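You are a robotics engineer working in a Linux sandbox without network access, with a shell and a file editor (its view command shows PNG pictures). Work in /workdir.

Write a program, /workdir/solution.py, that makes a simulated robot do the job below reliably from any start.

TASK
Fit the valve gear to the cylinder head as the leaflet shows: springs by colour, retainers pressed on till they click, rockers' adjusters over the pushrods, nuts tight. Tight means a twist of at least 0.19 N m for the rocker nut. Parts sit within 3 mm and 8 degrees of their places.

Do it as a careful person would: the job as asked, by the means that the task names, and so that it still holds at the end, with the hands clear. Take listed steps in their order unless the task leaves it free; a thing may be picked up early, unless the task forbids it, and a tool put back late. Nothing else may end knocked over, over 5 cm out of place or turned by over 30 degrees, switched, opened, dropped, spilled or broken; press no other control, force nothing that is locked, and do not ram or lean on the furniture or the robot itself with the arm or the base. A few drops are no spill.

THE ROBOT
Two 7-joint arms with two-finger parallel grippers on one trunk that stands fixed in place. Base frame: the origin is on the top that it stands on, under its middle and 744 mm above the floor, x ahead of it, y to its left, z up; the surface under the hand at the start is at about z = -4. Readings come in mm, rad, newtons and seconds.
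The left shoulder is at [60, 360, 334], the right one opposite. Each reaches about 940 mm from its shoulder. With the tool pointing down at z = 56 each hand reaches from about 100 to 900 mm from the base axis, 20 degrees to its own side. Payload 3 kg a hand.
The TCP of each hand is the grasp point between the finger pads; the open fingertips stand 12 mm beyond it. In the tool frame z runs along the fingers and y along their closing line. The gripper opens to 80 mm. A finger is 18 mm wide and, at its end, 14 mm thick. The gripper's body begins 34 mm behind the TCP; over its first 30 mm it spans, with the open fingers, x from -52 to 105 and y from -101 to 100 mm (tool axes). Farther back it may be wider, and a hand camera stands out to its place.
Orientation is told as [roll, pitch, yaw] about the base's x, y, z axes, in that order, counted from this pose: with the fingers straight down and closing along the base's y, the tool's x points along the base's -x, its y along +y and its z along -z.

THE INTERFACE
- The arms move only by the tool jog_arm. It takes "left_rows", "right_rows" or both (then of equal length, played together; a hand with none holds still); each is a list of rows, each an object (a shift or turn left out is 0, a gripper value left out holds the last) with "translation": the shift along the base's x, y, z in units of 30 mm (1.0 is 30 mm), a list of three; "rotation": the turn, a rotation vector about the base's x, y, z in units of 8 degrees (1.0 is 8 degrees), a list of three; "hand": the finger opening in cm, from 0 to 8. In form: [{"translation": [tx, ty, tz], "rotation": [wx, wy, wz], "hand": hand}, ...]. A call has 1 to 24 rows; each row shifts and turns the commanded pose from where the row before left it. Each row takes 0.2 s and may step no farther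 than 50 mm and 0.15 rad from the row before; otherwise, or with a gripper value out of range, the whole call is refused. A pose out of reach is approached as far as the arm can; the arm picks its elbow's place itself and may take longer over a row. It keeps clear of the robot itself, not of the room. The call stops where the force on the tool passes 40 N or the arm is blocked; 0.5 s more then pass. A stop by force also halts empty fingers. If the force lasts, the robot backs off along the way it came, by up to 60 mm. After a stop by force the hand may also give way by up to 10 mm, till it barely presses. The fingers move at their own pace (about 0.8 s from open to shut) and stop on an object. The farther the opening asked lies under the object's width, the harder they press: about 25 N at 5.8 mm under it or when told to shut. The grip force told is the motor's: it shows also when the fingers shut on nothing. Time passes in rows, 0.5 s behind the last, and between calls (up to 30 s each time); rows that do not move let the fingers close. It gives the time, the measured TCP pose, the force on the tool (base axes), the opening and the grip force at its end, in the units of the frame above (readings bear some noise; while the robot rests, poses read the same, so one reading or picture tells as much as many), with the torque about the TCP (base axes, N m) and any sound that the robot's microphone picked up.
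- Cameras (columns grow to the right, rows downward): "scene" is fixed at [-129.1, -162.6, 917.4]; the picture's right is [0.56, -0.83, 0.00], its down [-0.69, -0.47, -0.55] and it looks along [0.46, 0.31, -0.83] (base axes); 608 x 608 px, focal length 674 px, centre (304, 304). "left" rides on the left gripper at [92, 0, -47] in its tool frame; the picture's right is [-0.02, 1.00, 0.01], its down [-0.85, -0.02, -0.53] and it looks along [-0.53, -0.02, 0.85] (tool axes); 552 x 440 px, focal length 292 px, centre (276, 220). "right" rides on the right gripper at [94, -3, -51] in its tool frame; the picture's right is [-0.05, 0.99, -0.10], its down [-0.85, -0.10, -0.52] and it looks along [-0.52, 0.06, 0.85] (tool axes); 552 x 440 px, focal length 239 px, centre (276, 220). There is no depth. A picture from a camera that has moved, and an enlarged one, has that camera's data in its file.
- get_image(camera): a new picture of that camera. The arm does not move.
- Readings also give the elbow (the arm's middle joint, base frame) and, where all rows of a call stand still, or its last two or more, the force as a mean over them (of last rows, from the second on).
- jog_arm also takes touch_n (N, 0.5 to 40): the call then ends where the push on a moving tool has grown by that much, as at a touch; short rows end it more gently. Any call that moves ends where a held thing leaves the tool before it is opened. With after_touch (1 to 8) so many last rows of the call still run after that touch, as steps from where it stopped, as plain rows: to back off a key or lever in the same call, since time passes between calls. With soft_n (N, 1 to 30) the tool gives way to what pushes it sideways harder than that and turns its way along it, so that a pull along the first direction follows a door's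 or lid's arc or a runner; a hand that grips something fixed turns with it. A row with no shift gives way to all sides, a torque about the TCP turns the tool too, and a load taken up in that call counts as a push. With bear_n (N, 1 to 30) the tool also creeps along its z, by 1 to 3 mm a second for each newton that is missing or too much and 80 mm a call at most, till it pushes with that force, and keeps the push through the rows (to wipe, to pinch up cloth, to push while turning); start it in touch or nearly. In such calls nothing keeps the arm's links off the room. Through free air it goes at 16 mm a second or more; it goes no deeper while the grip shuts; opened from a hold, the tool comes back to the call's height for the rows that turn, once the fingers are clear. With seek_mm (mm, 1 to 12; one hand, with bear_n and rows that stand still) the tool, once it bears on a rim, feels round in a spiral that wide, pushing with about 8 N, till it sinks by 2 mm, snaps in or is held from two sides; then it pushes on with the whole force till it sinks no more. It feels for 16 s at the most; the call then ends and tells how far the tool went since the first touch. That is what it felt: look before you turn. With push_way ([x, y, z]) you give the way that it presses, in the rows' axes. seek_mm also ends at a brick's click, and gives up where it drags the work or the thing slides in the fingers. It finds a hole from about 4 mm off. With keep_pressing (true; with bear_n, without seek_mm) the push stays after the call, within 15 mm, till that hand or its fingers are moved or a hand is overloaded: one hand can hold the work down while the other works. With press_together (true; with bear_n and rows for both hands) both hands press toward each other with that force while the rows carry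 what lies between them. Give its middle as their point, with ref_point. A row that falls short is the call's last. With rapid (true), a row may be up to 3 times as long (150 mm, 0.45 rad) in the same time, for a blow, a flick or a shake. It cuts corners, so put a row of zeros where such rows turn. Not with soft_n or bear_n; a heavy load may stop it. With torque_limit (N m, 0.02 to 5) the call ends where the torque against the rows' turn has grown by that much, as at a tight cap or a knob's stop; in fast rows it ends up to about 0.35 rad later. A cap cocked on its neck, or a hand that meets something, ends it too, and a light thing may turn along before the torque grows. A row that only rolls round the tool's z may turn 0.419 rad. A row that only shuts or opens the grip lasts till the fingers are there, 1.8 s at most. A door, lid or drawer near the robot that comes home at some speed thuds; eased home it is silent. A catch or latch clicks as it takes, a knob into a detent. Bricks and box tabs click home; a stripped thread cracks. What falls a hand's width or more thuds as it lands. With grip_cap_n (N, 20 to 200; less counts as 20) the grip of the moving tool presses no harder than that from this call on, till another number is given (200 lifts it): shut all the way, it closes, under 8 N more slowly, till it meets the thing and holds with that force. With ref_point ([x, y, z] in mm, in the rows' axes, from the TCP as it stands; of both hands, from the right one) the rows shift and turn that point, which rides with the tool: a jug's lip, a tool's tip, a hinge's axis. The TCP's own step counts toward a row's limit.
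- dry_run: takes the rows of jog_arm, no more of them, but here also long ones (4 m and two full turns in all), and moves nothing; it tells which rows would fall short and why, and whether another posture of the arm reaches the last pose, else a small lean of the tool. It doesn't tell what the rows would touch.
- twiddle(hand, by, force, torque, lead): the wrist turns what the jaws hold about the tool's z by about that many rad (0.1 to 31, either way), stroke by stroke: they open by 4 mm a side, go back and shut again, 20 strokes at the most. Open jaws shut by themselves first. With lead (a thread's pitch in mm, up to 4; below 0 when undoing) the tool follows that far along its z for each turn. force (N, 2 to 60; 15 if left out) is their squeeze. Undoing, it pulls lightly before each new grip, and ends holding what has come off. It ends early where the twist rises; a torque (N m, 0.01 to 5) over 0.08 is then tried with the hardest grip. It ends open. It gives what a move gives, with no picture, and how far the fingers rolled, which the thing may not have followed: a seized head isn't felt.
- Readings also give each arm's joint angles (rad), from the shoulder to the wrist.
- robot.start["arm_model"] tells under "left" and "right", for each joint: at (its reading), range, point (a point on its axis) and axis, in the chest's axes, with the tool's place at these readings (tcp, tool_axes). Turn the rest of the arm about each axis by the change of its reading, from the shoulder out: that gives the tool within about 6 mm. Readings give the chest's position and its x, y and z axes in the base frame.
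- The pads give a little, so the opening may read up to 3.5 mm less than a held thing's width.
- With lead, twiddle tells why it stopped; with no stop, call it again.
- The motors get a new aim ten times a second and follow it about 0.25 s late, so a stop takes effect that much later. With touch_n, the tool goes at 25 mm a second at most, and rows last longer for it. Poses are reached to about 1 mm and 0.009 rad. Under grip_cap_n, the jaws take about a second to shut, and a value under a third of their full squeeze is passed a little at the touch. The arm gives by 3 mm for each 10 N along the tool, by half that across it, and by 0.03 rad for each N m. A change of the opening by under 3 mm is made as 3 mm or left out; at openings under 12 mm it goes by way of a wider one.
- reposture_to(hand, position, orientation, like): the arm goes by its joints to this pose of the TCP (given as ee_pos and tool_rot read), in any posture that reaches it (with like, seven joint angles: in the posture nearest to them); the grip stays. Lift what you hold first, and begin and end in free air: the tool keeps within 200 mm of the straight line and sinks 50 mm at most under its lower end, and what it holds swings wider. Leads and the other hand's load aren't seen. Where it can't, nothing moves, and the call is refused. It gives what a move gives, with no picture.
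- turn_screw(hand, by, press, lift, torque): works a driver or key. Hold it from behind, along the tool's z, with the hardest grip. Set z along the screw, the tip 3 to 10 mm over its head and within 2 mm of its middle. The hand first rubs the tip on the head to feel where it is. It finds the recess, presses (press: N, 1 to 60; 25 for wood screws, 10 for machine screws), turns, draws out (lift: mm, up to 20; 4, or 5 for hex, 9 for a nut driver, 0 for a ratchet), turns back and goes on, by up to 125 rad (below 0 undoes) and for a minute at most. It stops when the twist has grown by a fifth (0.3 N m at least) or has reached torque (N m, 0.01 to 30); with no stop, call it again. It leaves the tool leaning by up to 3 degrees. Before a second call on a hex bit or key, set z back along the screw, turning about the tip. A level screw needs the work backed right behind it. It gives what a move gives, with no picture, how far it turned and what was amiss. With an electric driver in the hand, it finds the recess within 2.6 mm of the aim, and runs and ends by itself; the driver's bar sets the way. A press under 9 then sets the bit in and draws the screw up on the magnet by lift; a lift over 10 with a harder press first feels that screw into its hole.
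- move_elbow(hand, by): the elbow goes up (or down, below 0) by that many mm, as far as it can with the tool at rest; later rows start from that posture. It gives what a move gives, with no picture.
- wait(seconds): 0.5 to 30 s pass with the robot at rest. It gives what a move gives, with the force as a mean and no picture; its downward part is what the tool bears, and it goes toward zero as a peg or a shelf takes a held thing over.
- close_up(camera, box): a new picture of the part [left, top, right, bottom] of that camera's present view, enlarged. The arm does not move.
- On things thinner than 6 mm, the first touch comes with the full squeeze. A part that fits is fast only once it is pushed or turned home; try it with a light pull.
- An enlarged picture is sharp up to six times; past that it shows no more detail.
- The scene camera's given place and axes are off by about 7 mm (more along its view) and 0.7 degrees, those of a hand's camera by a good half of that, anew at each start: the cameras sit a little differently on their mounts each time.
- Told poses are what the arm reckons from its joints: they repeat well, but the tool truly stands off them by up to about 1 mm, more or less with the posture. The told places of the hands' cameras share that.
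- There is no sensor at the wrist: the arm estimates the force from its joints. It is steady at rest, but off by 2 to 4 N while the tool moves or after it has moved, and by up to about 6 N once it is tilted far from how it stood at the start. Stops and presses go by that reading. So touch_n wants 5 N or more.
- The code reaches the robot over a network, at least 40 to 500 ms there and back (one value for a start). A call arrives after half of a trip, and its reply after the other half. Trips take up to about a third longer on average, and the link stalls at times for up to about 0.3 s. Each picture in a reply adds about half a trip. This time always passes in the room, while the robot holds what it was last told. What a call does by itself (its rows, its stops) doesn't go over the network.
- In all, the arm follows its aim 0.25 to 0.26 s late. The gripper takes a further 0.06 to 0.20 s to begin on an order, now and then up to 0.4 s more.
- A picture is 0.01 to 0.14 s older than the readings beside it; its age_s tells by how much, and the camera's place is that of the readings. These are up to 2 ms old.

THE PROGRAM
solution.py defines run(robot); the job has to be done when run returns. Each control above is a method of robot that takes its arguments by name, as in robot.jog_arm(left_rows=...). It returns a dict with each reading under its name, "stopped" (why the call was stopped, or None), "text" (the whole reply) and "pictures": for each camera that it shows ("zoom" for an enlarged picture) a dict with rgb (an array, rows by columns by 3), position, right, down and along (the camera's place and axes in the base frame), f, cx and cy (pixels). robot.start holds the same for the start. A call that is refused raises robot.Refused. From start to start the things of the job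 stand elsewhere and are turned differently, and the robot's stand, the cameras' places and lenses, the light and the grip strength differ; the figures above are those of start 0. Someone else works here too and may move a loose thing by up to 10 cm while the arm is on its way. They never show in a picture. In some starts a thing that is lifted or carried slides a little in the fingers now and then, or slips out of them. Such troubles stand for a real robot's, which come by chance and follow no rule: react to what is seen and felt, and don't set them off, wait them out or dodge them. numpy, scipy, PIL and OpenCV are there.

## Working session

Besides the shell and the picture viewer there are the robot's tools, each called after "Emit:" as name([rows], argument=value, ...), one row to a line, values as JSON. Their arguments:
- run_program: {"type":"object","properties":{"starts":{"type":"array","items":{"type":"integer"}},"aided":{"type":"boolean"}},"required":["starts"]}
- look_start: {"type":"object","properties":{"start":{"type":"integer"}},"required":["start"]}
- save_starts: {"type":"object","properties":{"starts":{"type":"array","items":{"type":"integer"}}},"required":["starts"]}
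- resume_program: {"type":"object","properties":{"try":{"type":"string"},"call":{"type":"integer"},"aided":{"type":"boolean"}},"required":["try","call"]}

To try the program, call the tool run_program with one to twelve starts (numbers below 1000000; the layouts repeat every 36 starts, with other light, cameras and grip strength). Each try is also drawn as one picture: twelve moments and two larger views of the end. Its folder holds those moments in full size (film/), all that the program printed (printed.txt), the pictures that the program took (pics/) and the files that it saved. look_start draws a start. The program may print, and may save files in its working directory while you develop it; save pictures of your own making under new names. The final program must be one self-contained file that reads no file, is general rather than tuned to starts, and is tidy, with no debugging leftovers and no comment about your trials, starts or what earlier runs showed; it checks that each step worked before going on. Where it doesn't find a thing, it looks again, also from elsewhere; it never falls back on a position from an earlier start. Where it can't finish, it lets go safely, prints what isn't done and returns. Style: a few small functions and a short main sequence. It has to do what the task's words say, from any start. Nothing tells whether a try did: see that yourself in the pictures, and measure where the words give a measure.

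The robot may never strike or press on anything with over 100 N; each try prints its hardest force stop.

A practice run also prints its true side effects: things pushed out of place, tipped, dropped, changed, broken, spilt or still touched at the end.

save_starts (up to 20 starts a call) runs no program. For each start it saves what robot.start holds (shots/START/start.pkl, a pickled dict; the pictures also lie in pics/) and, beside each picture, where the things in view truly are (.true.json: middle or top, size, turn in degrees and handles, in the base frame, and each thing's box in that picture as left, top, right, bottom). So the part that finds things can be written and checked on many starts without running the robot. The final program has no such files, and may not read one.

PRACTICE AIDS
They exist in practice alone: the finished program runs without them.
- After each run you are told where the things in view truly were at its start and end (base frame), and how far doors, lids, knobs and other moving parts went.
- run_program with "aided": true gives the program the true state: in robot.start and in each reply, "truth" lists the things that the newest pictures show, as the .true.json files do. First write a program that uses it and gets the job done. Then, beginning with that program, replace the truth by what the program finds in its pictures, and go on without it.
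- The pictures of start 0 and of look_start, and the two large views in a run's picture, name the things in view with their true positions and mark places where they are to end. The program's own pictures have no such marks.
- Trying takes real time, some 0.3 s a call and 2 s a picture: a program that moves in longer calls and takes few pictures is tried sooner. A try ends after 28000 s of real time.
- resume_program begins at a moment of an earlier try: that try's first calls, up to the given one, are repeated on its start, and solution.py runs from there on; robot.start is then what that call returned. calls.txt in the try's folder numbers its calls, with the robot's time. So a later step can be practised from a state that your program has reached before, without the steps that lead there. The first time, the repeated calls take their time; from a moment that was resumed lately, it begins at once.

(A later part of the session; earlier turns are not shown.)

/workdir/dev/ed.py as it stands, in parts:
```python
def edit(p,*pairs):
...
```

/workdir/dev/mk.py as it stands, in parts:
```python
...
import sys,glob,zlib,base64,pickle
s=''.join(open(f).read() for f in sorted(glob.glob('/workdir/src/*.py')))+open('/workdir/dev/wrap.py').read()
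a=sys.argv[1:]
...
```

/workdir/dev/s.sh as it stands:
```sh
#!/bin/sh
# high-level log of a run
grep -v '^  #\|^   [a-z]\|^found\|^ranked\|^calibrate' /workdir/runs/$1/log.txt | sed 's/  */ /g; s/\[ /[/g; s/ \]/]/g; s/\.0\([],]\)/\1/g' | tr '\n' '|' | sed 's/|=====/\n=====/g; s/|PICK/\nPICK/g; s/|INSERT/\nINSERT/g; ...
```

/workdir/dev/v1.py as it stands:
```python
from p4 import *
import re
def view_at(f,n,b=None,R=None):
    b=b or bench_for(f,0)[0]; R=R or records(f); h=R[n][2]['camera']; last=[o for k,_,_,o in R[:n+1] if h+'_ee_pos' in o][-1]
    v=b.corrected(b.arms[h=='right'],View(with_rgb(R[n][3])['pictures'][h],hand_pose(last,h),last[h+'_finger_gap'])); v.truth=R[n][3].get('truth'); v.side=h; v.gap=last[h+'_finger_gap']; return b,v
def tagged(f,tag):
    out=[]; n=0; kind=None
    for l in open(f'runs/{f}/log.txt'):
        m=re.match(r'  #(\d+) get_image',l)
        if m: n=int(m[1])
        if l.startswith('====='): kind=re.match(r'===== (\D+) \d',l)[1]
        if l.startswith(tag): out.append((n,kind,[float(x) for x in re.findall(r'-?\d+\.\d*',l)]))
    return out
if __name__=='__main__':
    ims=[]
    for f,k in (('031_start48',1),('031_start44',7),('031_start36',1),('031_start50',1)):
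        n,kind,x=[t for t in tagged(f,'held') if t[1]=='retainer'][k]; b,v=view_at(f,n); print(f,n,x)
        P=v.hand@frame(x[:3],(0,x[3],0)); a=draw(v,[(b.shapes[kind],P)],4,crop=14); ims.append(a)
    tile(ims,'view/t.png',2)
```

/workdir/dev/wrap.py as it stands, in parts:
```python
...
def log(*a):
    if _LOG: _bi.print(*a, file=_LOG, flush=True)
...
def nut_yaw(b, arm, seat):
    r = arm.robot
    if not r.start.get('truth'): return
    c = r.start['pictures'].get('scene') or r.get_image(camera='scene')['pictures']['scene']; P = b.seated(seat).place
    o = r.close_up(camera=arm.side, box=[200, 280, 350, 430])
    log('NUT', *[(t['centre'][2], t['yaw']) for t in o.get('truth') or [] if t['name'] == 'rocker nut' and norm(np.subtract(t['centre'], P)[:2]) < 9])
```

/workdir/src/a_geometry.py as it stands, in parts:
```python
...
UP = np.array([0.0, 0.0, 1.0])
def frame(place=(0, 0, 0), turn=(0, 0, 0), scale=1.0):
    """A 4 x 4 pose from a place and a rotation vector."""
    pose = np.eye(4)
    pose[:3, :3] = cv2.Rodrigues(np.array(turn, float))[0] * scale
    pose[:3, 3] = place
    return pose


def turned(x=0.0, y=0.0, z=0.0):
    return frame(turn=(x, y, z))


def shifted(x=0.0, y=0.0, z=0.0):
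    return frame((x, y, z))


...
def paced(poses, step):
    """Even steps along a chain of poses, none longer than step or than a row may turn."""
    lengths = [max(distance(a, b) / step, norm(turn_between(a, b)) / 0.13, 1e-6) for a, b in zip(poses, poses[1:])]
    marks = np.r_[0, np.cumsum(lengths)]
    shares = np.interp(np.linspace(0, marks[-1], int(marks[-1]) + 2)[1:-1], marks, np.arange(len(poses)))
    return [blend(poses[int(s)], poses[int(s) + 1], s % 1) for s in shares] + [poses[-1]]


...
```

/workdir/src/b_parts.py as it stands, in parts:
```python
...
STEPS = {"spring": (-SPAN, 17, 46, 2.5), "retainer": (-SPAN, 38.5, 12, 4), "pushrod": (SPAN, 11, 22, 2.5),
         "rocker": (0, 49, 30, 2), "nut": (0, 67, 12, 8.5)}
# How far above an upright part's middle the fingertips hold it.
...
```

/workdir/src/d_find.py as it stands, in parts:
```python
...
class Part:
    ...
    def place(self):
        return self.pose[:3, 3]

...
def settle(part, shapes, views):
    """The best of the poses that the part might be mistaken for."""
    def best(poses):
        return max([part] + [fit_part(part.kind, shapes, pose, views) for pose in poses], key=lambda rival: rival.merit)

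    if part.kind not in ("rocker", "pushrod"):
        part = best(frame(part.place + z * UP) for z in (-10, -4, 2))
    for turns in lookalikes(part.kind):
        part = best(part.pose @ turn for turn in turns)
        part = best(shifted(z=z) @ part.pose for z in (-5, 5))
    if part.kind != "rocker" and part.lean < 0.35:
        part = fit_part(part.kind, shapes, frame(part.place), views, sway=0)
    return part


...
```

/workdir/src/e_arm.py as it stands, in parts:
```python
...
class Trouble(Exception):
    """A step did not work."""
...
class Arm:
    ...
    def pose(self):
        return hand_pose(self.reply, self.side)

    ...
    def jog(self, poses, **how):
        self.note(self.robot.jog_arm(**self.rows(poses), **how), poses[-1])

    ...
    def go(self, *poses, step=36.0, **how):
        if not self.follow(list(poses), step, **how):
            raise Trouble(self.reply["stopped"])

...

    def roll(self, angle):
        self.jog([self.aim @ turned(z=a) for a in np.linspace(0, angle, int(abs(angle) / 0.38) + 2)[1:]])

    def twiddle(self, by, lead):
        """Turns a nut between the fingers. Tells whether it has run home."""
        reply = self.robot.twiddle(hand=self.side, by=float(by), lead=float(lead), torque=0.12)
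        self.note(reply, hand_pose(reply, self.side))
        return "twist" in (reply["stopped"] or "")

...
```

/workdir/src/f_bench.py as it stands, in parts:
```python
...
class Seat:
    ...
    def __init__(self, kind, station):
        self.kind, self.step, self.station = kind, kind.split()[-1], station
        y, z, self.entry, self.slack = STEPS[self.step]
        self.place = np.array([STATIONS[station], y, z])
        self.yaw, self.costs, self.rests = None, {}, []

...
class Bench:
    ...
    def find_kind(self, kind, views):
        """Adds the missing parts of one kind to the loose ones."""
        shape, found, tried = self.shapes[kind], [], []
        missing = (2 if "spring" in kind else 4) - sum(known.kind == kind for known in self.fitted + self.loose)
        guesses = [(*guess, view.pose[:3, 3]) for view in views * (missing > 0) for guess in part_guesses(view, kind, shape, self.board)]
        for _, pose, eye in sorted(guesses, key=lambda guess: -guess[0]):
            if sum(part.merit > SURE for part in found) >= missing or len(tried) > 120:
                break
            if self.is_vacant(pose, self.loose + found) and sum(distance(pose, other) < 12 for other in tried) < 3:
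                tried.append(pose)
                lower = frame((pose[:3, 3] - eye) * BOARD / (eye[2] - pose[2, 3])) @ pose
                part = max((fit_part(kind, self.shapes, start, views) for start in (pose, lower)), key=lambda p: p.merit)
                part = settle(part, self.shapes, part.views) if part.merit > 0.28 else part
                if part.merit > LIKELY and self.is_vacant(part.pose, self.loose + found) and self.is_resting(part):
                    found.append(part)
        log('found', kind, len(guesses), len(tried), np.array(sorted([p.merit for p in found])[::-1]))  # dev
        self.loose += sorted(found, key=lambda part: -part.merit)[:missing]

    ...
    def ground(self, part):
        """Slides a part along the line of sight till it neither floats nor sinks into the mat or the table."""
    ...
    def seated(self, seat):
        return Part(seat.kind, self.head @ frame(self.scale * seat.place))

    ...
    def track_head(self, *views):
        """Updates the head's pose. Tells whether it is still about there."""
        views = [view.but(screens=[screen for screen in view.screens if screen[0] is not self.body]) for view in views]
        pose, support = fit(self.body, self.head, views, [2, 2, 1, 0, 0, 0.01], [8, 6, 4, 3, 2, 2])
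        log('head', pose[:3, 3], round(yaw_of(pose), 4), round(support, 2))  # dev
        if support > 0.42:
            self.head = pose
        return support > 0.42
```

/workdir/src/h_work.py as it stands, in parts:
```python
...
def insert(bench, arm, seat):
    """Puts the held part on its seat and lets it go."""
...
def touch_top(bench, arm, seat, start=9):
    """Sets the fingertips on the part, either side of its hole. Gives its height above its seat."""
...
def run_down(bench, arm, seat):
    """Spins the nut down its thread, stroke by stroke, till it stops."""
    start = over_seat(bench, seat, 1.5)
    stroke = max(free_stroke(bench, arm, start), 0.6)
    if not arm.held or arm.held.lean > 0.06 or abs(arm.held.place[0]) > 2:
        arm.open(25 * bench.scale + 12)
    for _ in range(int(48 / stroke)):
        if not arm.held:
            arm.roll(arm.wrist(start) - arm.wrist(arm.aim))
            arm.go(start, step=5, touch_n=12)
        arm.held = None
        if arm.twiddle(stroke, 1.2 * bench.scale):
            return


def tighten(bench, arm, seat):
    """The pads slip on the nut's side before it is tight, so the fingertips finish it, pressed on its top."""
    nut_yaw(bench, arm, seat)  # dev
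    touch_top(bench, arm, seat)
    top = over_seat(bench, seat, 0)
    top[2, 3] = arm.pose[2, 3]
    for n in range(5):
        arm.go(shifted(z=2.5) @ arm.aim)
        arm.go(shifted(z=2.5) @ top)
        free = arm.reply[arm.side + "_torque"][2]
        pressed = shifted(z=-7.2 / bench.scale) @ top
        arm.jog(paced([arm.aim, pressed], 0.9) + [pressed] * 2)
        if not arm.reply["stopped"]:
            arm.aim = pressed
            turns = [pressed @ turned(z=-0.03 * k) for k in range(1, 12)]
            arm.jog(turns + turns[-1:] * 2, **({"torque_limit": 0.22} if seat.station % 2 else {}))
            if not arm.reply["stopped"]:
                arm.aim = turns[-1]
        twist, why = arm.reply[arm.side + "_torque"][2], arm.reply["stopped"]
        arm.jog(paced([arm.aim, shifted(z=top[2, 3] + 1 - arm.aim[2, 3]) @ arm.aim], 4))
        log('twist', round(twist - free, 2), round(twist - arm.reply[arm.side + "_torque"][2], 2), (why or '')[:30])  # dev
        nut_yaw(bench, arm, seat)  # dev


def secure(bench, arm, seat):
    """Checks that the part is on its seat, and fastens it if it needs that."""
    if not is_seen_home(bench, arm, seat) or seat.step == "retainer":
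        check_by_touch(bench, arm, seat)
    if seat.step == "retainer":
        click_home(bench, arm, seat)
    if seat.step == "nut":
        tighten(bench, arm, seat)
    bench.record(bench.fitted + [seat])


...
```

```bash
cd /workdir; grep -l -i crack runs/*/log.txt; sh dev/s.sh 035_start46 | awk '/===== rocker 3/,0' | sed 's/| TRUE/ T/g; s/|twist.*//; s/ q \[[^]]*\]//g; s/|head [^|]* \(0\.[0-9]*\)|/|h\1|/g' | cut -c1-620
```

```text
===== rocker 3 call 150 t 295.4
PICK rocker 3 left [323.43 -303.61 8.44] lean 0.19 hand z [0.05 -0.18 0.98] gap 33 held [-0.01 0. -8.87] 0.0 T ([324, -305, 11], 16, 9)|recheck rocker [323.43 -303.61 8.44] [324.4 -303.25 9.11] 0.17 0.73|settled [324.23 -304. 8.83] 0.16 0.66 T ([324, -305, 11], 16, 9)|near [324.51 -303.39 8.61] 0.17 0.65 0.55|grounded [324.51 -303.39 8.61]|gap 20.6 20.9 21.2 [0.3 -0.18 -0.15]
PRINT Trying again, as stopped in row 6 (left hand): the held thing left the tool; the commanded pose is now the measured one.|h0.57|stock ['red spring', 'blue spring', 'blue spring', 'red spring'] 
PICK rocker 3 right [149.54 -4.93 8.76] lean 1.54 hand z [-0.01 0.23 0.97] gap 39 held [-1.4 0. -18.67] 1.39 T ([152, -2, 10], 148, 87)|recheck rocker [149.54 -4.93 8.76] [151.1 -4.49 7.89] 1.51 0.67|settled [150.23 -4.93 9.66] 1.53 0.62 T ([152, -2, 10], 148, 87)|near [150.25 -4.63 10.42] 1.5 0.59 0.56|grounded [150.25 -4.63 10.42]|gap 24.6 26.6 26.6 [0.18 0.22 0.1] T ([152, 1, 193], -138, 82)|held [-1.52 0.05 -18.7] [0.99 0. 0.16] [0.54 0.54]
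SET DOWN rocker 3 [387.96 -210.02 22.41] 1.01 T ([388, -208, 195], -60, 59)|held [-2.03 0.11 -19.12] [0.99 0. 0.14] [0.6 0.6]|spot 0.9707949684887398 1.0 T ([384, -203, 19], 22, 90) T ([384, -203, 19], 22, 90)|rests [384.8 -204.39 19.28] 1.56 0.66
PICK rocker 3 right [384.8 -204.39 19.28] lean 1.56 hand z [-0. -0. 1.] gap 37 held [0. 0. -18.12] 1.56 T ([384, -203, 19], 22, 90)|recheck rocker [384.8 -204.39 19.28] [385.25 -205.12 18.35] 1.58 0.68|settled [384.86 -204.55 19.41] 1.56 0.65 T ([379, -114, 19], 26, 90)|near [385.21 -205.09 18.49] 1.58 0.32 0.03
PRINT Trying again, as the part was not where it had been seen. T ([379, -114, 19], 26, 90)
PICK rocker 3 right [383.58 -115.46 7.72] lean 1.59 hand z [-0.33 0.47 0.82] gap 39 held [14.7 0. -13.67] 0.99 T ([379, -114, 19], 26, 90)|recheck rocker [383.58 -115.46 7.72] [380.4 -114. 8.94] 1.6 0.67|settled [380.05 -116.69 19.73] 1.6 0.69 T ([379, -114, 19], 26, 90)|near [380.31 -115.76 19.22] 1.56 0.66 0.65|grounded [380.31 -115.76 19.22]|gap 24.8 26.6 26.6 [0.35 0.14 0.45] T ([373, -103, 200], -66, 56)|held [15.83 -0.06 -13.2] [0.82 -0. 0.57] [0.57 0.57]
SET DOWN rocker 3 [364.03 -161.95 22.1] 0.57 T ([363, -161, 208], -30, 33)|held [15.94 -0.06 -12.99] [0.83 -0. 0.56] [0.55 0.55]|spot 0.9730892036019302 1.0 T ([369, -165, 20], -29, 0) T ([369, -165, 20], -29, 0)|rests [368.26 -164.26 18.41] 0.01 0.73
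PICK rocker 3 right [368.26 -164.26 18.41] lean 0.01 hand z [-0. -0.01 1.] gap 33 held [0.01 -0. -8.87] 0.0 T ([369, -165, 20], -29, 0)|recheck rocker [368.26 -164.26 18.41] [368.89 -164.76 17.79] 0.04 0.81|settled [368.59 -164.59 18.7] 0.01 0.74 T ([369, -165, 20], -29, 0)|near [368.52 -164.63 18.19] 0.02 0.73 0.7|grounded [368.52 -164.63 18.19]|gap 20.6 20.9 21.2 [0.38 0.22 0.85] T ([369, -166, 206], -29, 1)|held [0.01 0.07 -9.04] [-0. 0. 1.] [0.57 0.57]
INSERT rocker 3 right [263.58 57.9 116.8] T ([263, 58, 205], -88, 0)|held [0.63 0.06 -9.23] [-0.01 0. 1.] [0.61 0.61]|head [262.74 84.4 56.87] -1.5379 0.6 T ([263, 58, 151], -88, 0)|held [0.71 0.04 -8.73] [-0.01 0. 1.] [0.6 0.6]|h0.53|short [0.42 0.3 -0.16] T ([263, 58, 110], -88, 0)|held [0.65 -0.04 -9.37] [-0.01 0. 1.] [0.57 0.57]|miss [0.38 0.18 -0.8] T ([263, 58, 110], -88, 0)|confirm rocker 3 [-0.21 0.02 -0.28] [-0.01 -0. 1.] 0.59
===== rocker 4 call 308 t 569.2|h0.58|stock ['red spring', 'blue spring', 'blue spring', 'red spring'] 
PRINT Trying again, as no free way was found.|h0.57|stock ['red spring', 'blue spring', 'blue spring', 'red spring'] |h0.58|stock ['red spring', 'blue spring', 'blue spring', 'red spring'] 
PICK rocker 4 right [459.33 -359.36 8.03] lean 1.55 hand z [0.13 -0.08 0.99] gap 39 held [-0.7 -0. -18.64] 1.4 T ([462, -361, 7], -62, 90)|recheck rocker [459.33 -359.36 8.03] [458.98 -359.35 7.62] 1.55 0.58|settled [459.14 -359.39 8.13] 1.56 0.49 T ([462, -361, 7], -62, 90)|near [459.22 -359.5 8.43] 1.56 0.55 0.5|grounded [459.22 -359.5 8.43]|gap 24.6 26.6 26.6 [-0.16 -0.11 0.46] T ([384, -362, 192], 153, 81)|held [0.04 -0.03 -19.88] [-0.99 -0. 0.15] [0.42 0.42]
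SET DOWN rocker 4 [388. -234.03 21.89] 0.55 T ([387, -234, 202], 0, 31)|held [1.09 0.09 -20.41] [-0.99 -0. 0.16] [0.43 0.44]|spot 0.0 0.0 T ([394, -234, 20], 3, 0) T ([394, -234, 20], 3, 0)|rests [393.5 -232.83 18.04] 0.06 0.88
PICK rocker 4 right [393.5 -232.83 18.04] lean 0.06 hand z [0. -0.06 1.] gap 33 held [-0. 0. -8.87] 0.0 T ([394, -234, 20], 3, 0)|recheck rocker [393.5 -232.83 18.04] [393.01 -232.2 16.45] 0.02 0.86|settled [393.45 -233.33 18.81] 0.01 0.85 T ([394, -234, 20], 3, 0)|near [393.16 -232.92 17.85] 0.01 0.81 0.76|grounded [393.16 -232.92 17.85]|gap 20.6 20.9 21.1 [-0.16 0.22 -0.22] T ([380, -234, 206], 3, 0)|held [0.46 0. -8.75] [-0. 0. 1.] [0.54 0.54]
INSERT rocker 4 right [264.77 3.63 116.38] T ([264, 4, 206], -88, 0)|held [0.72 0.2 -9.06] [-0.01 0. 1.] [0.59 0.59]|head [262.36 84.65 56.92] -1.5377 0.58 T ([264, 4, 151], -88, 0)|held [0.92 0.08 -9.05] [-0.01 0. 1.] [0.56 0.56]|h0.55|short [0.13 0.39 16.74]|sought [0.33 0.79 -0.96] T ([264, 4, 110], -88, 0)|held [0.59 0.06 -8.78] [-0.01 0. 1.] [0.6 0.6]|miss [0.01 0.76 -0.68] T ([264, 4, 110], -88, 0)|confirm rocker 4 [-0.45 0.39 -0.34] [-0.01 0. 1.] 0.59
===== nut 1 call 500 t 937.0
PICK nut 1 right [247.84 -130.54 17.67] lean 0.0 hand z [0. 0. 1.] gap 38 held [0. 0. -11.48] 0.0 T ([197, -113, 17], -1, 0)|recheck nut [247.84 -130.54 17.67] [247.6 -130.12 16.27] 0.0 0.44 T ([197, -113, 17], -1, 0)|near [247.92 -130.48 17.83] 0.0 0.62 0.68|grounded [247.92 -130.48 17.83]|gap 24.8 26.4 26.2 [-0.42 -0.42 -0.31] T ([197, -113, 18], -1, 0)|held [0.71 -0.01 -11.11] [0.02 0. 1.] [0.73 0.73]
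INSERT nut 1 right [260.44 165.98 137.98] T ([197, -113, 18], -1, 0)|held [1.28 0.06 -10.71] [0.02 0. 1.] [0.81 0.81]|head [261.97 84.47 57.39] -1.5391 0.62 T ([197, -113, 18], -1, 0)|held [1.05 0.06 -11.13] [0.02 0. 1.] [0.82 0.82]|h0.57|short [-0.49 0.03 9.32]|sought [-0.59 0.03 9.22] T ([197, -113, 18], -1, 0)|held [1.22 0. -11.43] [0.04 -0. 1.] [0.8 0.8]|miss [-0.78 0.16 8.92] T ([197, -113, 18], -1, 0)|held [1.17 0.01 -11.41] [0.04 -0. 1.] [0.78 0.78]|h0.58|short [-0.63 0.18 9.37]|sought [-0.73 0.38 8.87] T ([197, -113, 18], -1, 0)|held [1.17 0. -11.23] [0.06 -0. 1.] [0.78 0.78]|miss [-0.78 0.4 9.06] T ([197
PRINT Trying again, as the part would not go on.
SET DOWN nut 1 [388.03 -162. 17.84] 0.0 T ([197, -113, 18], -1, 0)|held [1.81 -0.04 -11.04] [0.08 0. 1.] [0.71 0.71]|spot 0.9701887078401519 1.0 T ([197, -113, 18], -1, 0) T ([197, -113, 18], -1, 0)|rests [388.17 -161.99 17.52] 0.0 0.68
PICK nut 1 right [388.17 -161.99 17.52] lean 0.0 hand z [0. 0. 1.] gap 38 held [-0. 0. -11.48] 0.0 T ([197, -113, 18], -1, 0)|recheck nut [388.17 -161.99 17.52] [388.47 -161.85 15.71] 0.0 0.69 T ([197, -113, 18], -1, 0)|near [388.45 -162.43 17.95] 0.0 0.66 0.7|grounded [388.45 -162.43 17.95]|gap 25.4 26.4 26.3 [-0.05 0.13 0.58] T ([197, -113, 18], -1, 0)|held [1.11 0.01 -12.79] [0.01 0. 1.] [0.65 0.66]
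INSERT nut 1 right [261.1 167.35 139.64] T ([197, -113, 18], -1, 0)|held [0.88 0.03 -12.37] [0.02 0. 1.] [0.87 0.87]|head [262.6 84.31 57.21] -1.5422 0.65 T ([197, -113, 18], -1, 0)|held [0.97 0.04 -12.23] [0.02 0. 1.] [0.86 0.86]|h0.61|short [-0.8 -0.27 8.83] T ([197, -113, 18], -1, 0)|held [1.2 0.1 -12.43] [0.02 0. 1.] [0.85 0.85]|miss [-0.89 -0.45 8.63] T ([197, -113, 18], -1, 0)|confirm nut 1 [0. -0.07 -0.67] [-0.01 -0.01 1.] 0.78|NUT|top [-0.41 0.53 -0.66]
===== nut 2 call 658 t 1321.4
PICK nut 2 left [220.23 -190.11 18.03] lean 0.0 hand z [0. 0. 1.] gap 38 held [-0. 0. -11.48] 0.0 T ([197, -113, 18], -1, 0)|recheck nut [220.23 -190.11 18.03] [220.65 -189.83 16.83] 0.0 0.63 T ([197, -113, 18], -1, 0)|near [220.75 -190.09 17.44] 0.0 0.63 0.73|grounded [220.89 -189.9 17.68]|gap 25.2 26.4 26.2 [-0.09 0.4 0.45] T ([197, -113, 18], -1, 0)|held [1.26 0.11 -12.71] [0.02 0. 1.] [0.62 0.64]
INSERT nut 2 left [260.46 110.62 139.95] T ([197, -113, 18], -1, 0)|held [1.71 0.18 -12.53] [0.03 0. 1.] [0.66 0.66]|head [263.11 85.5 56.66] -1.544 0.5 T ([261, 167, 126], 84, 0)|held [2.03 0.2 -13.15] [0.02 0. 1.] [0.7 0.7]|h0.48|short [0.3 0.09 9.06]|sought [0.3 -0.01 8.66] T ([261, 167, 126], 84, 0)|held [2.57 0.22 -12.64] [0.05 0. 1.] [0.64 0.64]|miss [0.81 0.27 9.19] T ([261, 167, 126], 84, 0)|held [2.93 0.29 -12.7] [0.05 0. 1.] [0.64 0.64]|h0.48|short [0.46 0.44 9.15]|sought [0.56 0.04 9.35] T ([261, 167, 126], 84, 0)|held [3.28 0.36 -13.45] [0.06 0. 1.] [0.62 0.62]|miss [0.81 0.27 8.6] T ([261, 167, 126],
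===== nut 3 call 774 t 1602.1
PICK nut 3 left [196.95 -113.55 17.99] lean 0.0 hand z [0. 0. 1.] gap 38 held [-0. 0. -11.48] 0.0 T ([197, -113, 18], -1, 0)|recheck nut [196.95 -113.55 17.99] [197.06 -113.14 16.14] 0.0 0.63 T ([197, -113, 18], -1, 0)|near [196.74 -113.57 17.24] 0.0 0.61 0.51|grounded [196.74 -113.57 17.24]|gap 24.8 26.4 26.3 [0.36 -0.13 -0.21] T ([197, -113, 202], -1, 0)|held [0.57 0.11 -11.94] [-0. 0. 1.] [0.6 0.6]
INSERT nut 3 left [263.32 58.44 138.55] T ([263, 59, 199], 166, 0)|held [0.8 0.22 -13.91] [0.02 0. 1.] [0.63 0.63]|head [263.31 85.59 56.55] -1.5458 0.5 T ([263, 58, 149], 166, 1)|held [0.77 0.26 -13.95] [0.01 0. 1.] [0.56 0.56]|h0.47|short [0.5 0.11 9.25]|sought [0.8 -0.29 9.15] T ([264, 58, 136], 166, 0)|held [1.17 0.27 -14.18] [0.04 0. 1.] [0.69 0.69]|miss [1.22 -0.29 8.93] T ([263, 59, 148], 167, 0)|held [1.15 0.24 -13.83] [0.03 0. 1.] [0.7 0.7]|h0.47|short [0.01 -0.05 9.8]|sought [0.21 -0.15 9.6] T ([264, 58, 136], 166, 0)|held [1.51 0.26 -14.42] [0.06 0. 1.] [0.65 0.65]|miss [0.56 -0.11 9.02] T ([264, 58, 1
PRINT Trying again, as the part would not go on.
SET DOWN nut 3 [340.33 -186.19 17.86] 0.0 T ([341, -185, 197], 46, 1)|held [1.97 0.37 -14.8] [0.07 0. 1.] [0.75 0.75]|spot 0.8153684924288493 1.0 T ([340, -185, 18], 45, 0) T ([340, -185, 18], 45, 0)|rests [340.85 -185.64 17.33] 0.0 0.66
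PICK nut 3 right [340.85 -185.64 17.33] lean 0.0 hand z [0. 0. 1.] gap 38 held [0. 0. -11.48] 0.0 T ([340, -185, 18], 45, 0)|recheck nut [340.85 -185.64 17.33] [339.98 -184.46 15.74] 0.0 0.72 T ([340, -185, 18], 45, 0)|near [339.88 -185.07 17.92] 0.0 0.68 0.72|grounded [339.88 -185.07 17.92]|gap 25.4 26.4 26.3 [0.22 0.37 -0.09] T ([340, -185, 200], 45, 1)|held [0.39 0.05 -11.43] [0.03 -0. 1.] [0.61 0.61]
INSERT nut 3 right [264.55 59.07 137.62] T ([264, 59, 200], -163, 1)|held [0.83 0.11 -11.23] [0.03 -0. 1.] [0.74 0.74]|head [262.67 84.33 56.93] -1.5429 0.59 T ([264, 58, 148], -163, 1)|held [0.76 0.1 -11.74] [0.02 -0. 1.] [0.83 0.83]|h0.54|short [-0.19 -0.11 9.48]|sought [-0.19 -0.11 9.38] T ([264, 58, 136], -165, 0)|held [1.4 0.04 -11.94] [0.02 -0. 1.] [0.83 0.83]|miss [-0.6 -0.42 9.19] T ([264, 58, 136], -165, 0)|held [0.8 0.06 -15.89] [0.04 -0. 1.] [0.84 0.84]|head [262.85 84.51 56.73] -1.5434 0.52
PRINT Trying again, as stopped in row 2 (right hand): the held thing left the tool; the commanded pose is now the measured one.|confirm nut 3 [0.42 0.77 -0.92] [0.01 0.01 1.] 0.36|top [0.31 0.23 9.3]|NUT (136, -165.0)|top [0.01 0.03 9.4]
===== nut 4 call 924 t 1839.6
PICK nut 4 right [227.85 -306.15 11.81] lean 1.58 hand z [0.21 0.61 0.76] gap 43 held [4.14 0. -2.41] 2.29 T ([264, 59, 135], 101, 0)|recheck nut [227.85 -306.15 11.81] [229.56 -305.99 10.66] 1.58 0.57|settled [227.74 -306.27 12.78] 1.58 0.66 T ([264, 59, 135], 101, 0)|near [227.26 -306.21 11.72] 1.6 0.57 0.52|grounded [227.26 -306.18 11.6]|gap 27.2 26.4 31.0 [0.46 -0.4 0.35] T ([264, 59, 135], 101, 0)|held [4.54 0. -4.81] [-0.76 -0. -0.65] [0.32 0.33]
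SET DOWN nut 4 [364. -186. 21.85] 1.48 T ([264, 59, 135], 101, 0)|held [5.38 0. -2.2] [-0.53 0. -0.85] [0.3 0.35]|spot 0.9659768139443746 1.0 T ([264, 59, 135], 101, 0) T ([264, 59, 135], 101, 0)|rests [363.38 -189.39 22.35] 0.64 0.43
PICK nut 4 right [363.38 -189.39 22.27] lean 0.64 hand z [0.03 0.6 0.8] gap 38 held [-0.01 0. -11.48] 0.0 T ([264, 59, 135], 101, 0)|recheck nut [363.38 -189.39 22.27] [363.42 -189.94 21.88] 0.64 0.45|settled [363.61 -189.25 14.45] 1.49 0.56
PRINT Trying again, as the part lies otherwise than planned.
PICK nut 4 left [363.61 -189.25 14.45] lean 1.49 hand z [0.02 0.15 0.99] gap 30 held [2.99 0. -22.78] 1.34 T ([264, 59, 135], 101, 0)|recheck nut [363.61 -189.25 14.45] [363.8 -190.49 15.74] 1.41 0.53|settled [363.47 -190.16 20.17] 1.51 0.52 T ([264, 59, 135], 101, 0)|near [363.84 -191.49 20.81] 1.61 0.53 0.6|grounded [363.95 -191. 21.23]|gap 0.0 16.5 17.5 [1.09 -1.12 4.47]
PRINT Trying again, as the grip missed. T ([264, 59, 135], 101, 0)
PICK nut 4 left [363.88 -183.97 21.99] lean 1.57 hand z [-0.08 -0.71 0.7] gap 38 held [-3.81 0. -9.94] 0.77 T ([264, 59, 135], 101, 0)|recheck nut [363.88 -183.97 21.99] [364.08 -185.01 21.71] 1.55 0.79|settled [363.89 -185.01 19.77] 1.56 0.71 T ([264, 59, 135], 101, 0)|near [364.06 -185.43 20.67] 1.52 0.67 0.59|grounded [364.08 -185.38 21.01]|gap 24.8 26.4 26.4 [0.46 -0.19 0.15] T ([264, 59, 135], 101, 0)|held [-3.95 -0.01 -8.04] [0.46 -0. 0.89] [0.41 0.51]
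SET DOWN nut 4 [291.99 -185.99 19.15] 0.18 T ([264, 59, 135], 101, 0)|held [-4.16 -0. -11.04] [0.69 0. 0.72] [0.46 0.48]|spot 0.8746892126595102 1.0 T ([264, 59, 135], 101, 0) T ([264, 59, 135], 101, 0)|rests [294.98 -182.42 17.6] 0.0 0.62
PICK nut 4 left [294.98 -182.42 17.6] lean 0.0 hand z [0. 0. 1.] gap 38 held [-0. 0. -11.48] 0.0 T ([264, 59, 135], 101, 0)|recheck nut [294.98 -182.42 17.6] [295.34 -181.81 17.66] 0.0 0.62 T ([264, 59, 135], 101, 0)|near [295.37 -181.76 17.86] 0.0 0.56 0.46|grounded [295.37 -181.76 17.86]|gap 25.4 26.4 26.3 [-0.27 -0.74 0.06] T ([264, 59, 135], 101, 0)|held [-0.24 0.08 -11.44] [-0. 0. 1.] [0.47 0.47]
INSERT nut 4 left [265.33 3.01 138.14] T ([264, 59, 135], 101, 0)|held [1.16 0.1 -12.06] [0. 0. 1.] [0.55 0.55]|head [263.91 85.9 56.61] -1.5445 0.47 T ([264, 59, 135], 101, 0)|held [1.71 0.16 -12.4] [-0. -0. 1.] [0.54 0.54]|h0.47|short [0.7 -0.19 8.72] T ([264, 59, 135], 101, 0)|held [2.22 0.22 -12.71] [0.02 0. 1.] [0.64 0.64]|miss [1.26 -0.12 8.42] T ([264, 59, 135], 101, 0)|confirm nut 4 [0.31 -0.05 -0.16] [-0. -0.01 1.] 0.6|NUT|top [0.72 -0.29 0.23]
```

```bash
cd /workdir; for f in runs/03[0145]_start*/ runs/02[89]_start*/; do awk -v f=$(basename $f) '/^=====/{k=$2} /^short/&&k=="nut"{gsub(/[][]/,""); s=s" "$4} END{if(s)print f,s}' $f/log.txt; done; for s in 39 46 49 69; do grep '^head' runs/035_start$s/log.txt | awk '{printf "%s ", $NF}'; echo; done; sh dev/s.sh 035_start49 | awk '/===== rocker 4/,/===== nut 1/' | sed 's/| TRUE/ T/g; s/|twist.*//; s/ q \[[^]]*\]//g; s/|head [^|]* \(0\.[0-9]*\)|/|h\1|/g; s/|grounded[^|]*//' | cut -c1-420;  sh dev/s.sh 035_start69 | awk '/===== rocker 4/,/===== nut 1/' | sed 's/| TRUE/ T/g; s/|twist.*//; s/ q \[[^]]*\]//g; s/|head [^|]* \(0\.[0-9]*\)|/|h\1|/g; s/|grounded[^|]*//' | cut -c1-420
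```

```text
031_start36  9.17 5.68 8.97
034_start44  6.99 7.28 6.97 6.84
034_start48  8.38 7.99 7.74 8.12 7.2
035_start39  8.48 7.92 8.17 8.8 8.29 8.29
035_start46  9.32 9.37 8.98 8.83 9.06 9.15 9.25 9.8 9.32 9.48 8.72
035_start49  6.22 5.88 9.98 6.34
035_start69  5.88 5.73 5.85 5.82
0.64 0.61 0.69 0.63 0.64 0.6 0.66 0.6 0.65 0.6 0.6 0.45 0.41 0.52 0.66 0.59 0.59 0.45 0.4 0.55 0.69 0.62 0.69 0.67 
0.64 0.61 0.58 0.55 0.57 0.6 0.53 0.58 0.57 0.58 0.58 0.55 0.62 0.57 0.58 0.6 0.65 0.61 0.5 0.48 0.48 0.5 0.47 0.47 0.48 0.59 0.54 0.52 0.47 0.47 
0.63 0.61 0.57 0.54 0.63 0.57 0.58 0.55 0.56 0.55 0.6 0.54 0.63 0.56 0.6 0.58 
0.67 0.58 0.64 0.56 0.59 0.57 0.62 0.59 0.62 0.59 0.62 0.58 0.64 0.6 0.65 0.6 
===== rocker 4 call 171 t 337.4
PICK rocker 4 right [166.35 -268.8 3.5] lean 3.05 hand z [0.6 0.4 0.69] gap 38 held [5.6 0. -17.32] 2.34 T ([165, -269, 1], -141, 173)|recheck rocker [166.35 -268.8 3.5] [166.47 -268.17 4.29] 3.04 0.7|settled [166.31 -268.59 3.67] 3.04 0.66 T ([165, -269, 1], -141, 173)|near [166.26 -268.47 2.9] 3.05 0.66 0.68|gap 23.7 25.6 25.6 [0.26 -0.14 0.24] T ([311, -149, 182], -139, 134)|held [8.57 -0.01 -19.54] [0.76 -0. -0.6
SET DOWN rocker 4 [418. -132. 17.12] 1.98 T ([417, -132, 184], -30, 117)|held [8.43 0.05 -20.57] [0.74 -0. -0.67] [0.47 0.49]|spot 0.9734288657583842 1.0
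PRINT Trying again, as stopped in row 8 (right hand): the held thing left the tool; the commanded pose is now the measured one.
PICK rocker 4 right [421.31 -134.29 5.66] lean 1.41 hand z [0.03 0.05 1.] gap 38 held [-1.4 -0. -18.35] 1.41 T ([422, -135, 15], 131, 90)|recheck rocker [421.31 -134.29 5.66] [420.81 -134.11 6.47] 1.49 0.14
PRINT Trying again, as the part was not where it had been seen.
PICK rocker 4 left [424.63 -136.37 15.07] lean 1.61 hand z [-0.11 0.1 0.99] gap 38 held [-0.7 0. -18.18] 1.46 T ([422, -135, 15], 131, 90)|recheck rocker [424.63 -136.37 15.07] [424.78 -136.2 13.93] 1.57 0.71|settled [424.68 -136.15 14.16] 1.57 0.66 T ([422, -135, 15], 131, 90)|near [424.62 -136.12 14.3] 1.57 0.72 0.72|gap 23.2 25.6 25.6 [-0.12 0.25 2.9] T ([377, -132, 183], 153, 81)|held [-1.15 -0.01 -21.53] [-0.99 
SET DOWN rocker 4 [417.99 -131.99 17.44] 0.61 T ([419, -132, 192], 30, 35)|held [-0.9 0.19 -21.47] [-0.99 -0. 0.16] [0.55 0.55]|spot 0.0 0.0 T ([412, -135, 16], 26, 0) T ([412, -135, 16], 26, 0)|rests [417.09 -132.08 12.76] 0.03 0.4
PICK rocker 4 left [417.09 -132.08 12.76] lean 0.03 hand z [0.02 -0.02 1.] gap 32 held [-0.01 0. -8.98] 0.0 T ([412, -135, 16], 26, 0)|recheck rocker [417.09 -132.08 12.76] [417.57 -131.22 12.94] 0.05 0.38|settled [416.73 -132.06 11.91] 0.07 0.38 T ([412, -135, 16], 26, 0)|near [417.75 -132.02 12.36] 0.03 0.34 0.3
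PRINT Trying again, as the fingers met something.
PICK rocker 4 left [417.75 -132.02 12.36] lean 0.03 hand z [0.01 -0.01 1.] gap 33 held [-0.01 0. -8.98] 0.0 T ([412, -135, 16], 26, 0)|recheck rocker [417.75 -132.02 12.36] [417.44 -131.76 12.27] 0.07 0.33|settled [417.34 -131.8 12.12] 0.06 0.36 T ([412, -135, 16], 26, 0)|near [417.65 -132.13 13.14] 0.06 0.3 0.28
PRINT Trying again, as the fingers met something.
PICK rocker 4 right [417.65 -132.13 13.14] lean 0.06 hand z [0.01 -0.02 1.] gap 33 held [0.01 0. -8.98] 0.0 T ([412, -135, 16], 26, 0)|recheck rocker [417.65 -132.13 13.14] [417.28 -131.6 13.5] 0.1 0.24
PRINT Trying again, as the part was not where it had been seen.
PICK rocker 4 right [410.95 -134.01 11.6] lean 0.1 hand z [0.02 -0.04 1.] gap 34 held [0. 0. -8.98] 0.0 T ([412, -135, 16], 26, 0)|recheck rocker [410.95 -134.01 11.6] [411.71 -133.85 11.87] 0.05 0.72|settled [411.74 -134.6 13.44] 0.07 0.72 T ([412, -135, 16], 26, 0)|near [412.35 -134.68 13.87] 0.02 0.7 0.68|gap 19.8 20.2 20.5 [0.41 0.15 -0.24] T ([380, -135, 197], 26, 0)|held [0.33 -0.09 -8.55] [0.01 0. 1.] [0.5 0.5
INSERT rocker 4 right [270.96 66.86 110.07] T ([270, 66, 196], -77, 0)|held [0.27 0.15 -8.49] [0. 0. 1.] [0.54 0.54]|head [253.01 143.11 52.18] -1.3409 0.58 T ([269, 66, 143], -77, 0)|held [0.14 0.35 -8.25] [0. 0. 1.] [0.55 0.55]|h0.55|short [0.41 0.18 -0.48] T ([270, 66, 103], -77, 0)|held [0.34 0.23 -8.3] [0.01 0. 1.] [0.52 0.52]|miss [0.65 0.12 -0.53] T ([270, 66, 103], -77, 0)|confirm rocker 4 [0.14 -0.13 -0.2] [
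===== nut 1 call 317 t 610.7
===== rocker 4 call 179 t 350.7
PICK rocker 4 right [219.93 -383.84 0.43] lean 0.08 hand z [0.43 0.57 0.7] gap 39 held [11.24 0. -17.02] 0.78 T ([220, -384, 2], -17, 0)|recheck rocker [219.93 -383.84 0.43] [220.37 -383.91 -0.05] 0.02 0.81|settled [220.29 -384.03 0.35] 0.04 0.79 T ([220, -384, 2], -17, 0)|near [220.17 -383.73 -0.58] 0.02 0.79 0.78|gap 19.9 20.4 27.5 [-3.45 0.17 0.99] T ([381, -395, 185], -33, 42)|held [11.4 -0.05 -21.33] [-0.74 0. 0
SET DOWN rocker 4 [418.05 -312. 11.21] 0.0 T ([418, -313, 186], 2, 7)|held [12.61 0.16 -22.97] [-0.72 0. 0.69] [0.37 0.37]|spot 0.0 0.0 T ([417, -314, 14], 2, 0) T ([417, -314, 14], 2, 0)|rests [417.5 -313.59 13.81] 0.06 0.83
PICK rocker 4 left [417.5 -313.59 13.81] lean 0.06 hand z [0. -0.05 1.] gap 33 held [0.01 -0. -8.94] 0.0 T ([417, -314, 14], 2, 0)|recheck rocker [417.5 -313.59 13.81] [417.99 -312.23 13.55] 0.05 0.83|settled [417.61 -313.4 11.03] 0.04 0.8 T ([445, -391, 14], -11, 0)|near [418.05 -313.04 11.57] 0.04 0.38 0.01
PRINT Trying again, as the part was not where it had been seen. T ([445, -391, 14], -11, 0)
PICK rocker 4 right [446.54 -393.21 7.64] lean 0.01 hand z [0. 0. 1.] gap 33 held [-0.02 0. -8.94] 0.01 T ([445, -391, 14], -11, 0)|recheck rocker [446.54 -393.21 7.64] [445.7 -390.51 9.88] 0.03 0.84|settled [445.56 -390.94 11.06] 0.01 0.82 T ([445, -391, 14], -11, 0)|near [445.52 -391.16 11.28] 0.02 0.82 0.79|gap 19.9 20.4 20.8 [-0.32 -0.04 0.48] T ([380, -391, 195], -11, 0)|held [0.8 0.03 -9.49] [-0. 0. 1.] [0.52 0
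SET DOWN rocker 4 [441.99 -258.02 11.21] 0.0 T ([443, -258, 195], 60, 0)|held [0.71 0.16 -9.79] [-0. 0. 1.] [0.66 0.66]|spot 0.9734335439961131 1.0 T ([443, -258, 14], 60, 0) T ([443, -258, 14], 60, 0)|rests [442.21 -257.55 10.35] 0.02 0.84
PICK rocker 4 left [442.83 -257.9 11.16] lean 0.02 hand z [0.02 -0.01 1.] gap 33 held [-0.01 -0. -8.94] 0.0 T ([443, -258, 14], 60, 0)|recheck rocker [442.83 -257.9 11.16] [442.91 -257.41 10.65] 0.0 0.88|settled [442.42 -257.57 10.55] 0.01 0.83 T ([443, -258, 14], 60, 0)|near [442.89 -257.42 10.41] 0.0 0.84 0.78|gap 20.2 20.4 20.4 [0.41 0.1 -0.02] T ([379, -258, 196], 60, 0)|held [0.65 0.26 -9.4] [-0. 0. 1.] [0.64 0.
INSERT rocker 4 left [307.3 -185.62 109.09] T ([306, -186, 197], -87, 0)|held [1.03 -0.03 -9.15] [-0.01 0. 1.] [0.55 0.55]|head [303.87 -105.93 48.97] -1.5153 0.62 T ([307, -185, 142], -87, 0)|held [0.89 -0.01 -9.39] [-0. 0. 1.] [0.58 0.58]|h0.59|short [0.41 -0.19 -0.35] T ([308, -186, 102], -87, 0)|held [0.38 -0.04 -9.16] [0. 0. 1.] [0.56 0.56]|miss [-0.07 -0.23 -0.12] T ([308, -185, 102], -87, 0)|confirm rocker 4 [
===== nut 1 call 300 t 581.4
```

```bash
cd /workdir; export OMP_NUM_THREADS=1 OPENBLAS_NUM_THREADS=1; grep -n '^found rocker\|^stock' runs/035_start46/log.txt | cut -c1-80; grep -B12 'held thing left' runs/035_start46/log.txt | head -14 | cut -c1-200; cat dev/v4.py; awk '/===== rocker 3/,/===== rocker 4/' runs/035_start46/log.txt | grep get_image | head -22 | tr '\n' ' '
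```

```text
76:found rocker 109 4 [0.75 0.74 0.7  0.64]
79:stock ['red spring', 'blue spring', 'blue spring', 'red spring'] 
264:found rocker 1 1 []
309:found rocker 62 29 [0.62]
312:stock ['red spring', 'blue spring', 'blue spring', 'red spring'] 
400:found rocker 3 3 []
411:found rocker 2 1 [0.77]
562:found rocker 24 18 []
565:stock ['red spring', 'blue spring', 'blue spring', 'red spring'] 
590:found rocker 5 3 []
637:found rocker 23 8 []
640:stock ['red spring', 'blue spring', 'blue spring', 'red spring'] 
701:found rocker 54 27 [0.47]
704:stock ['red spring', 'blue spring', 'blue spring', 'red spring'] 
1581:found rocker 0 0 []
settled [ 324.23 -304.      8.83] 0.16 0.66
  #158 jog l t=313.1 {'touch_n': 12} [324.4, -304.6, 49.4] [0.002, 0.15, -1.304] F[-0.8, -2.6, 3.3] Tz-0.01 g33.6/0.0
  #159 get_image l
     TRUE ([324.0, -305.0, 11.0], 16.0, 9)
near [ 324.51 -303.39    8.61] 0.17 0.65 0.55 q [ 1.27  0.98 -0.1   1.27  0.08  1.05 -0.14]
grounded [ 324.51 -303.39    8.61]
  #160 jog l t=314.5  [324.8, -304.9, 41.1] [0.0, 0.17, -1.306] F[-0.1, -0.9, 1.9] Tz0.07 g33.6/0.1
  #161 jog l t=316.5 {'touch_n': 7} [325.1, -304.5, 21.9] [0.0, 0.17, -1.306] F[-0.8, -2.2, 1.9] Tz0.12 g33.6/0.1
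  #162 jog l t=318.0 {'touch_n': 6} [325.3, -305.0, 17.1] [0.0, 0.168, -1.306] F[-0.6, -2.7, 1.7] Tz0.05 g33.6/0.0
  #163 jog l t=319.2  [325.2, -305.0, 17.2] [-0.002, 0.168, -1.306] F[-0.8, -2.9, 1.4] Tz0.06 g20.6/33.0
gap 20.6 20.9 21.2 [ 0.3  -0.18 -0.15]
  #164 jog l t=320.6  [325.3, -304.0, 49.1] [0.0, 0.17, -1.306] F[0.9, -0.9, -0.8] Tz-0.09 g20.6/32.6
  #165 jog l t=322.4  [325.9, -305.5, 212.1] [0.0, 0.002, -1.304] F[-0.9, -1.8, 1.7] Tz-0.09 g0.0/25.3 heard: thud stopped in row 6 (left hand): the held thing left the tool; the commanded pose is now
PRINT Trying again, as stopped in row 6 (left hand): the held thing left the tool; the commanded pose is now the measured one.
from v1 import *
f=sys.argv[1]; R=records(f); b=bench_for(f,0)[0]
tile([np.uint8(np.clip(view_at(f,int(n),b,R)[1].rgb,0,255)) for n in sys.argv[2:]],'view/t.png',2)
  #157 get_image l   #159 get_image l   #166 get_image l   #170 get_image l   #172 get_image l   #174 get_image l   #176 get_image l   #178 get_image l   #180 get_image l   #182 get_image l   #184 get_image l   #190 get_image r   #192 get_image r   #194 get_image r   #196 get_image r   #198 get_image r   #200 get_image r   #202 get_image r   #204 get_image r   #212 get_image r   #214 get_image r   #221 get_image r 
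```

```bash
cd /workdir; export OMP_NUM_THREADS=1 OPENBLAS_NUM_THREADS=1; python3 dev/v4.py 035_start46 192 194 196 198
```

```text
(no output)
```

View /workdir/view/t.png

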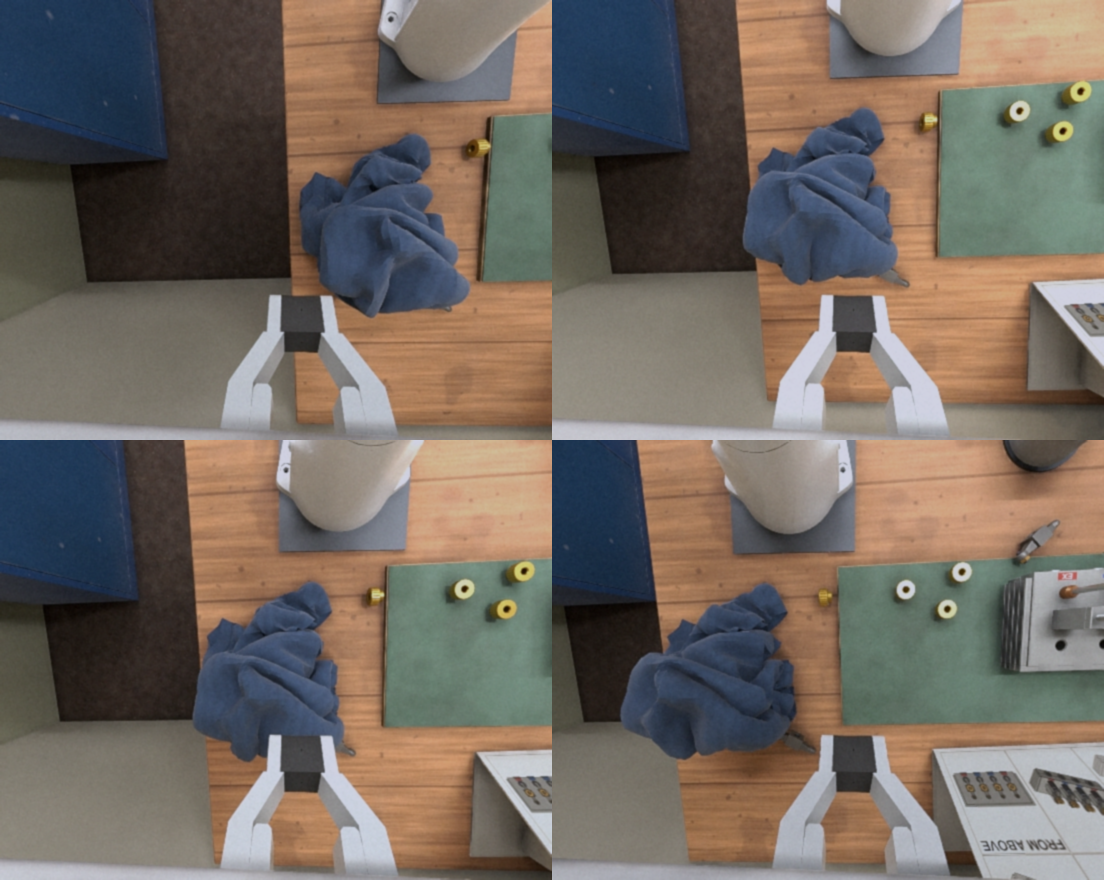

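```bash
cd /workdir; export OMP_NUM_THREADS=1 OPENBLAS_NUM_THREADS=1; grep -h -o 'stopped in row [0-9]* ([a-z]* hand): the torque[^;]*' runs/035_start69/log.txt | head -1; cat > /tmp/e.py <<'E'
import sys; sys.path.insert(0,'/workdir/dev')
from ed import edit
edit('b_parts.py',('"nut": (0, 67, 12, 8.5)','"nut": (0, 67, 12, 9.6)'))
edit('d_find.py',
 ('''    if part.kind not in ("rocker", "pushrod"):
        part = best(frame''','''    if part.merit < 0.5:
        part = best(shifted(x, y) @ part.pose for x, y in ((6, 0), (-6, 0), (0, 6), (0, -6)))
    if part.kind not in ("rocker", "pushrod"):
        part = best(frame'''))
edit('e_arm.py',
 ('''    def roll(self''','''    def grind(self, top, twist):
        """Presses the fingertips on a face at this pose and turns them. Tells whether the twist was reached."""
        pressed, reached = shifted(z=-8.7) @ top, False
        self.go(shifted(z=2.5) @ top)
        self.jog(paced([self.aim, pressed], 0.9))
        if not self.reply["stopped"]:
            self.jog([self.aim @ turned(z=-0.04 * n) for n in range(1, 10)], torque_limit=twist)
            reached = "torque" in (self.reply["stopped"] or "")
        self.jog(paced([self.aim, shifted(z=3 if self.reply["stopped"] else 11) @ self.aim], 4))
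        self.aim = self.pose
        return reached

    def roll(self'''))
edit('f_bench.py',
 ('self.yaw, self.costs, self.rests = None, {}, []','self.yaw, self.snug, self.costs, self.rests = None, False, {}, []'),
 ('''                    found.append(part)''','''                    self.ground(part)
                    found.append(part)'''),
 ('''        if support > 0.42:
            self.head = pose
        return support > 0.42''','''        if support > 0.35:
            self.head = pose
        return support > 0.35'''))
edit('h_work.py',
 ('''        if arm.twiddle(stroke, 1.2 * bench.scale):
            return
''','''        seat.snug = arm.twiddle(stroke, 1.2 * bench.scale)
        if seat.snug:
            return
'''),
 (('def tighten(','def secure('),'''def tighten(bench, arm, seat):
    """The pads slip on the nut's side before it is tight, so the fingertips finish it, pressed on its top."""
    if not seat.snug:
        run_down(bench, arm, seat)
    seat.snug, reached = False, 0
    nut_yaw(bench, arm, seat)  # dev
    if abs(touch_top(bench, arm, seat)) < 2.5:
        top = frame((*bench.seated(seat).place[:2], arm.pose[2, 3]), seat.yaw * UP)
        for twist in (0.3, 0.28, 0.26, 0.25, 0.24, 0.23, 0.22, 0.21, 0.2):
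            reached += arm.grind(top, twist)
            log('twist', twist, reached)  # dev
            nut_yaw(bench, arm, seat)  # dev
            if reached == 3:
                return
    raise Trouble("the nut did not come tight")


'''))
E
python3 /tmp/e.py; sed -i 's/box=\[200, 280, 350, 430\]/box=[100, 200, 450, 439]/' dev/wrap.py; python3 dev/mk.py; sh dev/lg.sh 035_start69 | grep -A2 'torque_limit.*stopped' | head -9 | cut -c1-330
```

```text
stopped in row 7 (left hand): the torque grew by the amount asked
LINT name nut_yaw
LINT global tighten nut_yaw
  #447 jog l t=994.0 {'torque_limit': 0.22} [302.0, -81.0, 139.1] [0.0, 0.0, -0.136] F[0.9, 1.5, 4.2] Tz-0.01 g13.2/0.0  stopped in row 7: the torque grew by the amount asked
  #448 jog l t=994.9  [301.9, -81.1, 140.3] [0.0, 0.0, -0.138] F[1.2, -0.1, 1.4] Tz-0.03 g13.4/0.1 
twist 0.11 0.02 stopped in row 7: 
--
  #453 jog l t=1002.1 {'torque_limit': 0.22} [302.5, -81.5, 139.2] [0.0, 0.0, -0.012] F[0.8, 1.6, 2.6] Tz-0.08 g13.4/0.0  stopped in row 3: the torque grew by the amount asked
  #454 jog l t=1003.0  [302.8, -81.3, 140.3] [0.0, 0.0, -0.012] F[0.5, 1.9, 1.2] Tz-0.04 g13.4/0.1 
twist 0.05 -0.04 stopped in row 3: 
--
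  #667 jog l t=1540.3 {'torque_limit': 0.22} [309.2, -185.6, 139.3] [0.0, 0.0, -0.016] F[1.3, 1.3, 2.0] Tz-0.02 g13.4/0.0  stopped in row 4: the torque grew by the amount asked
```

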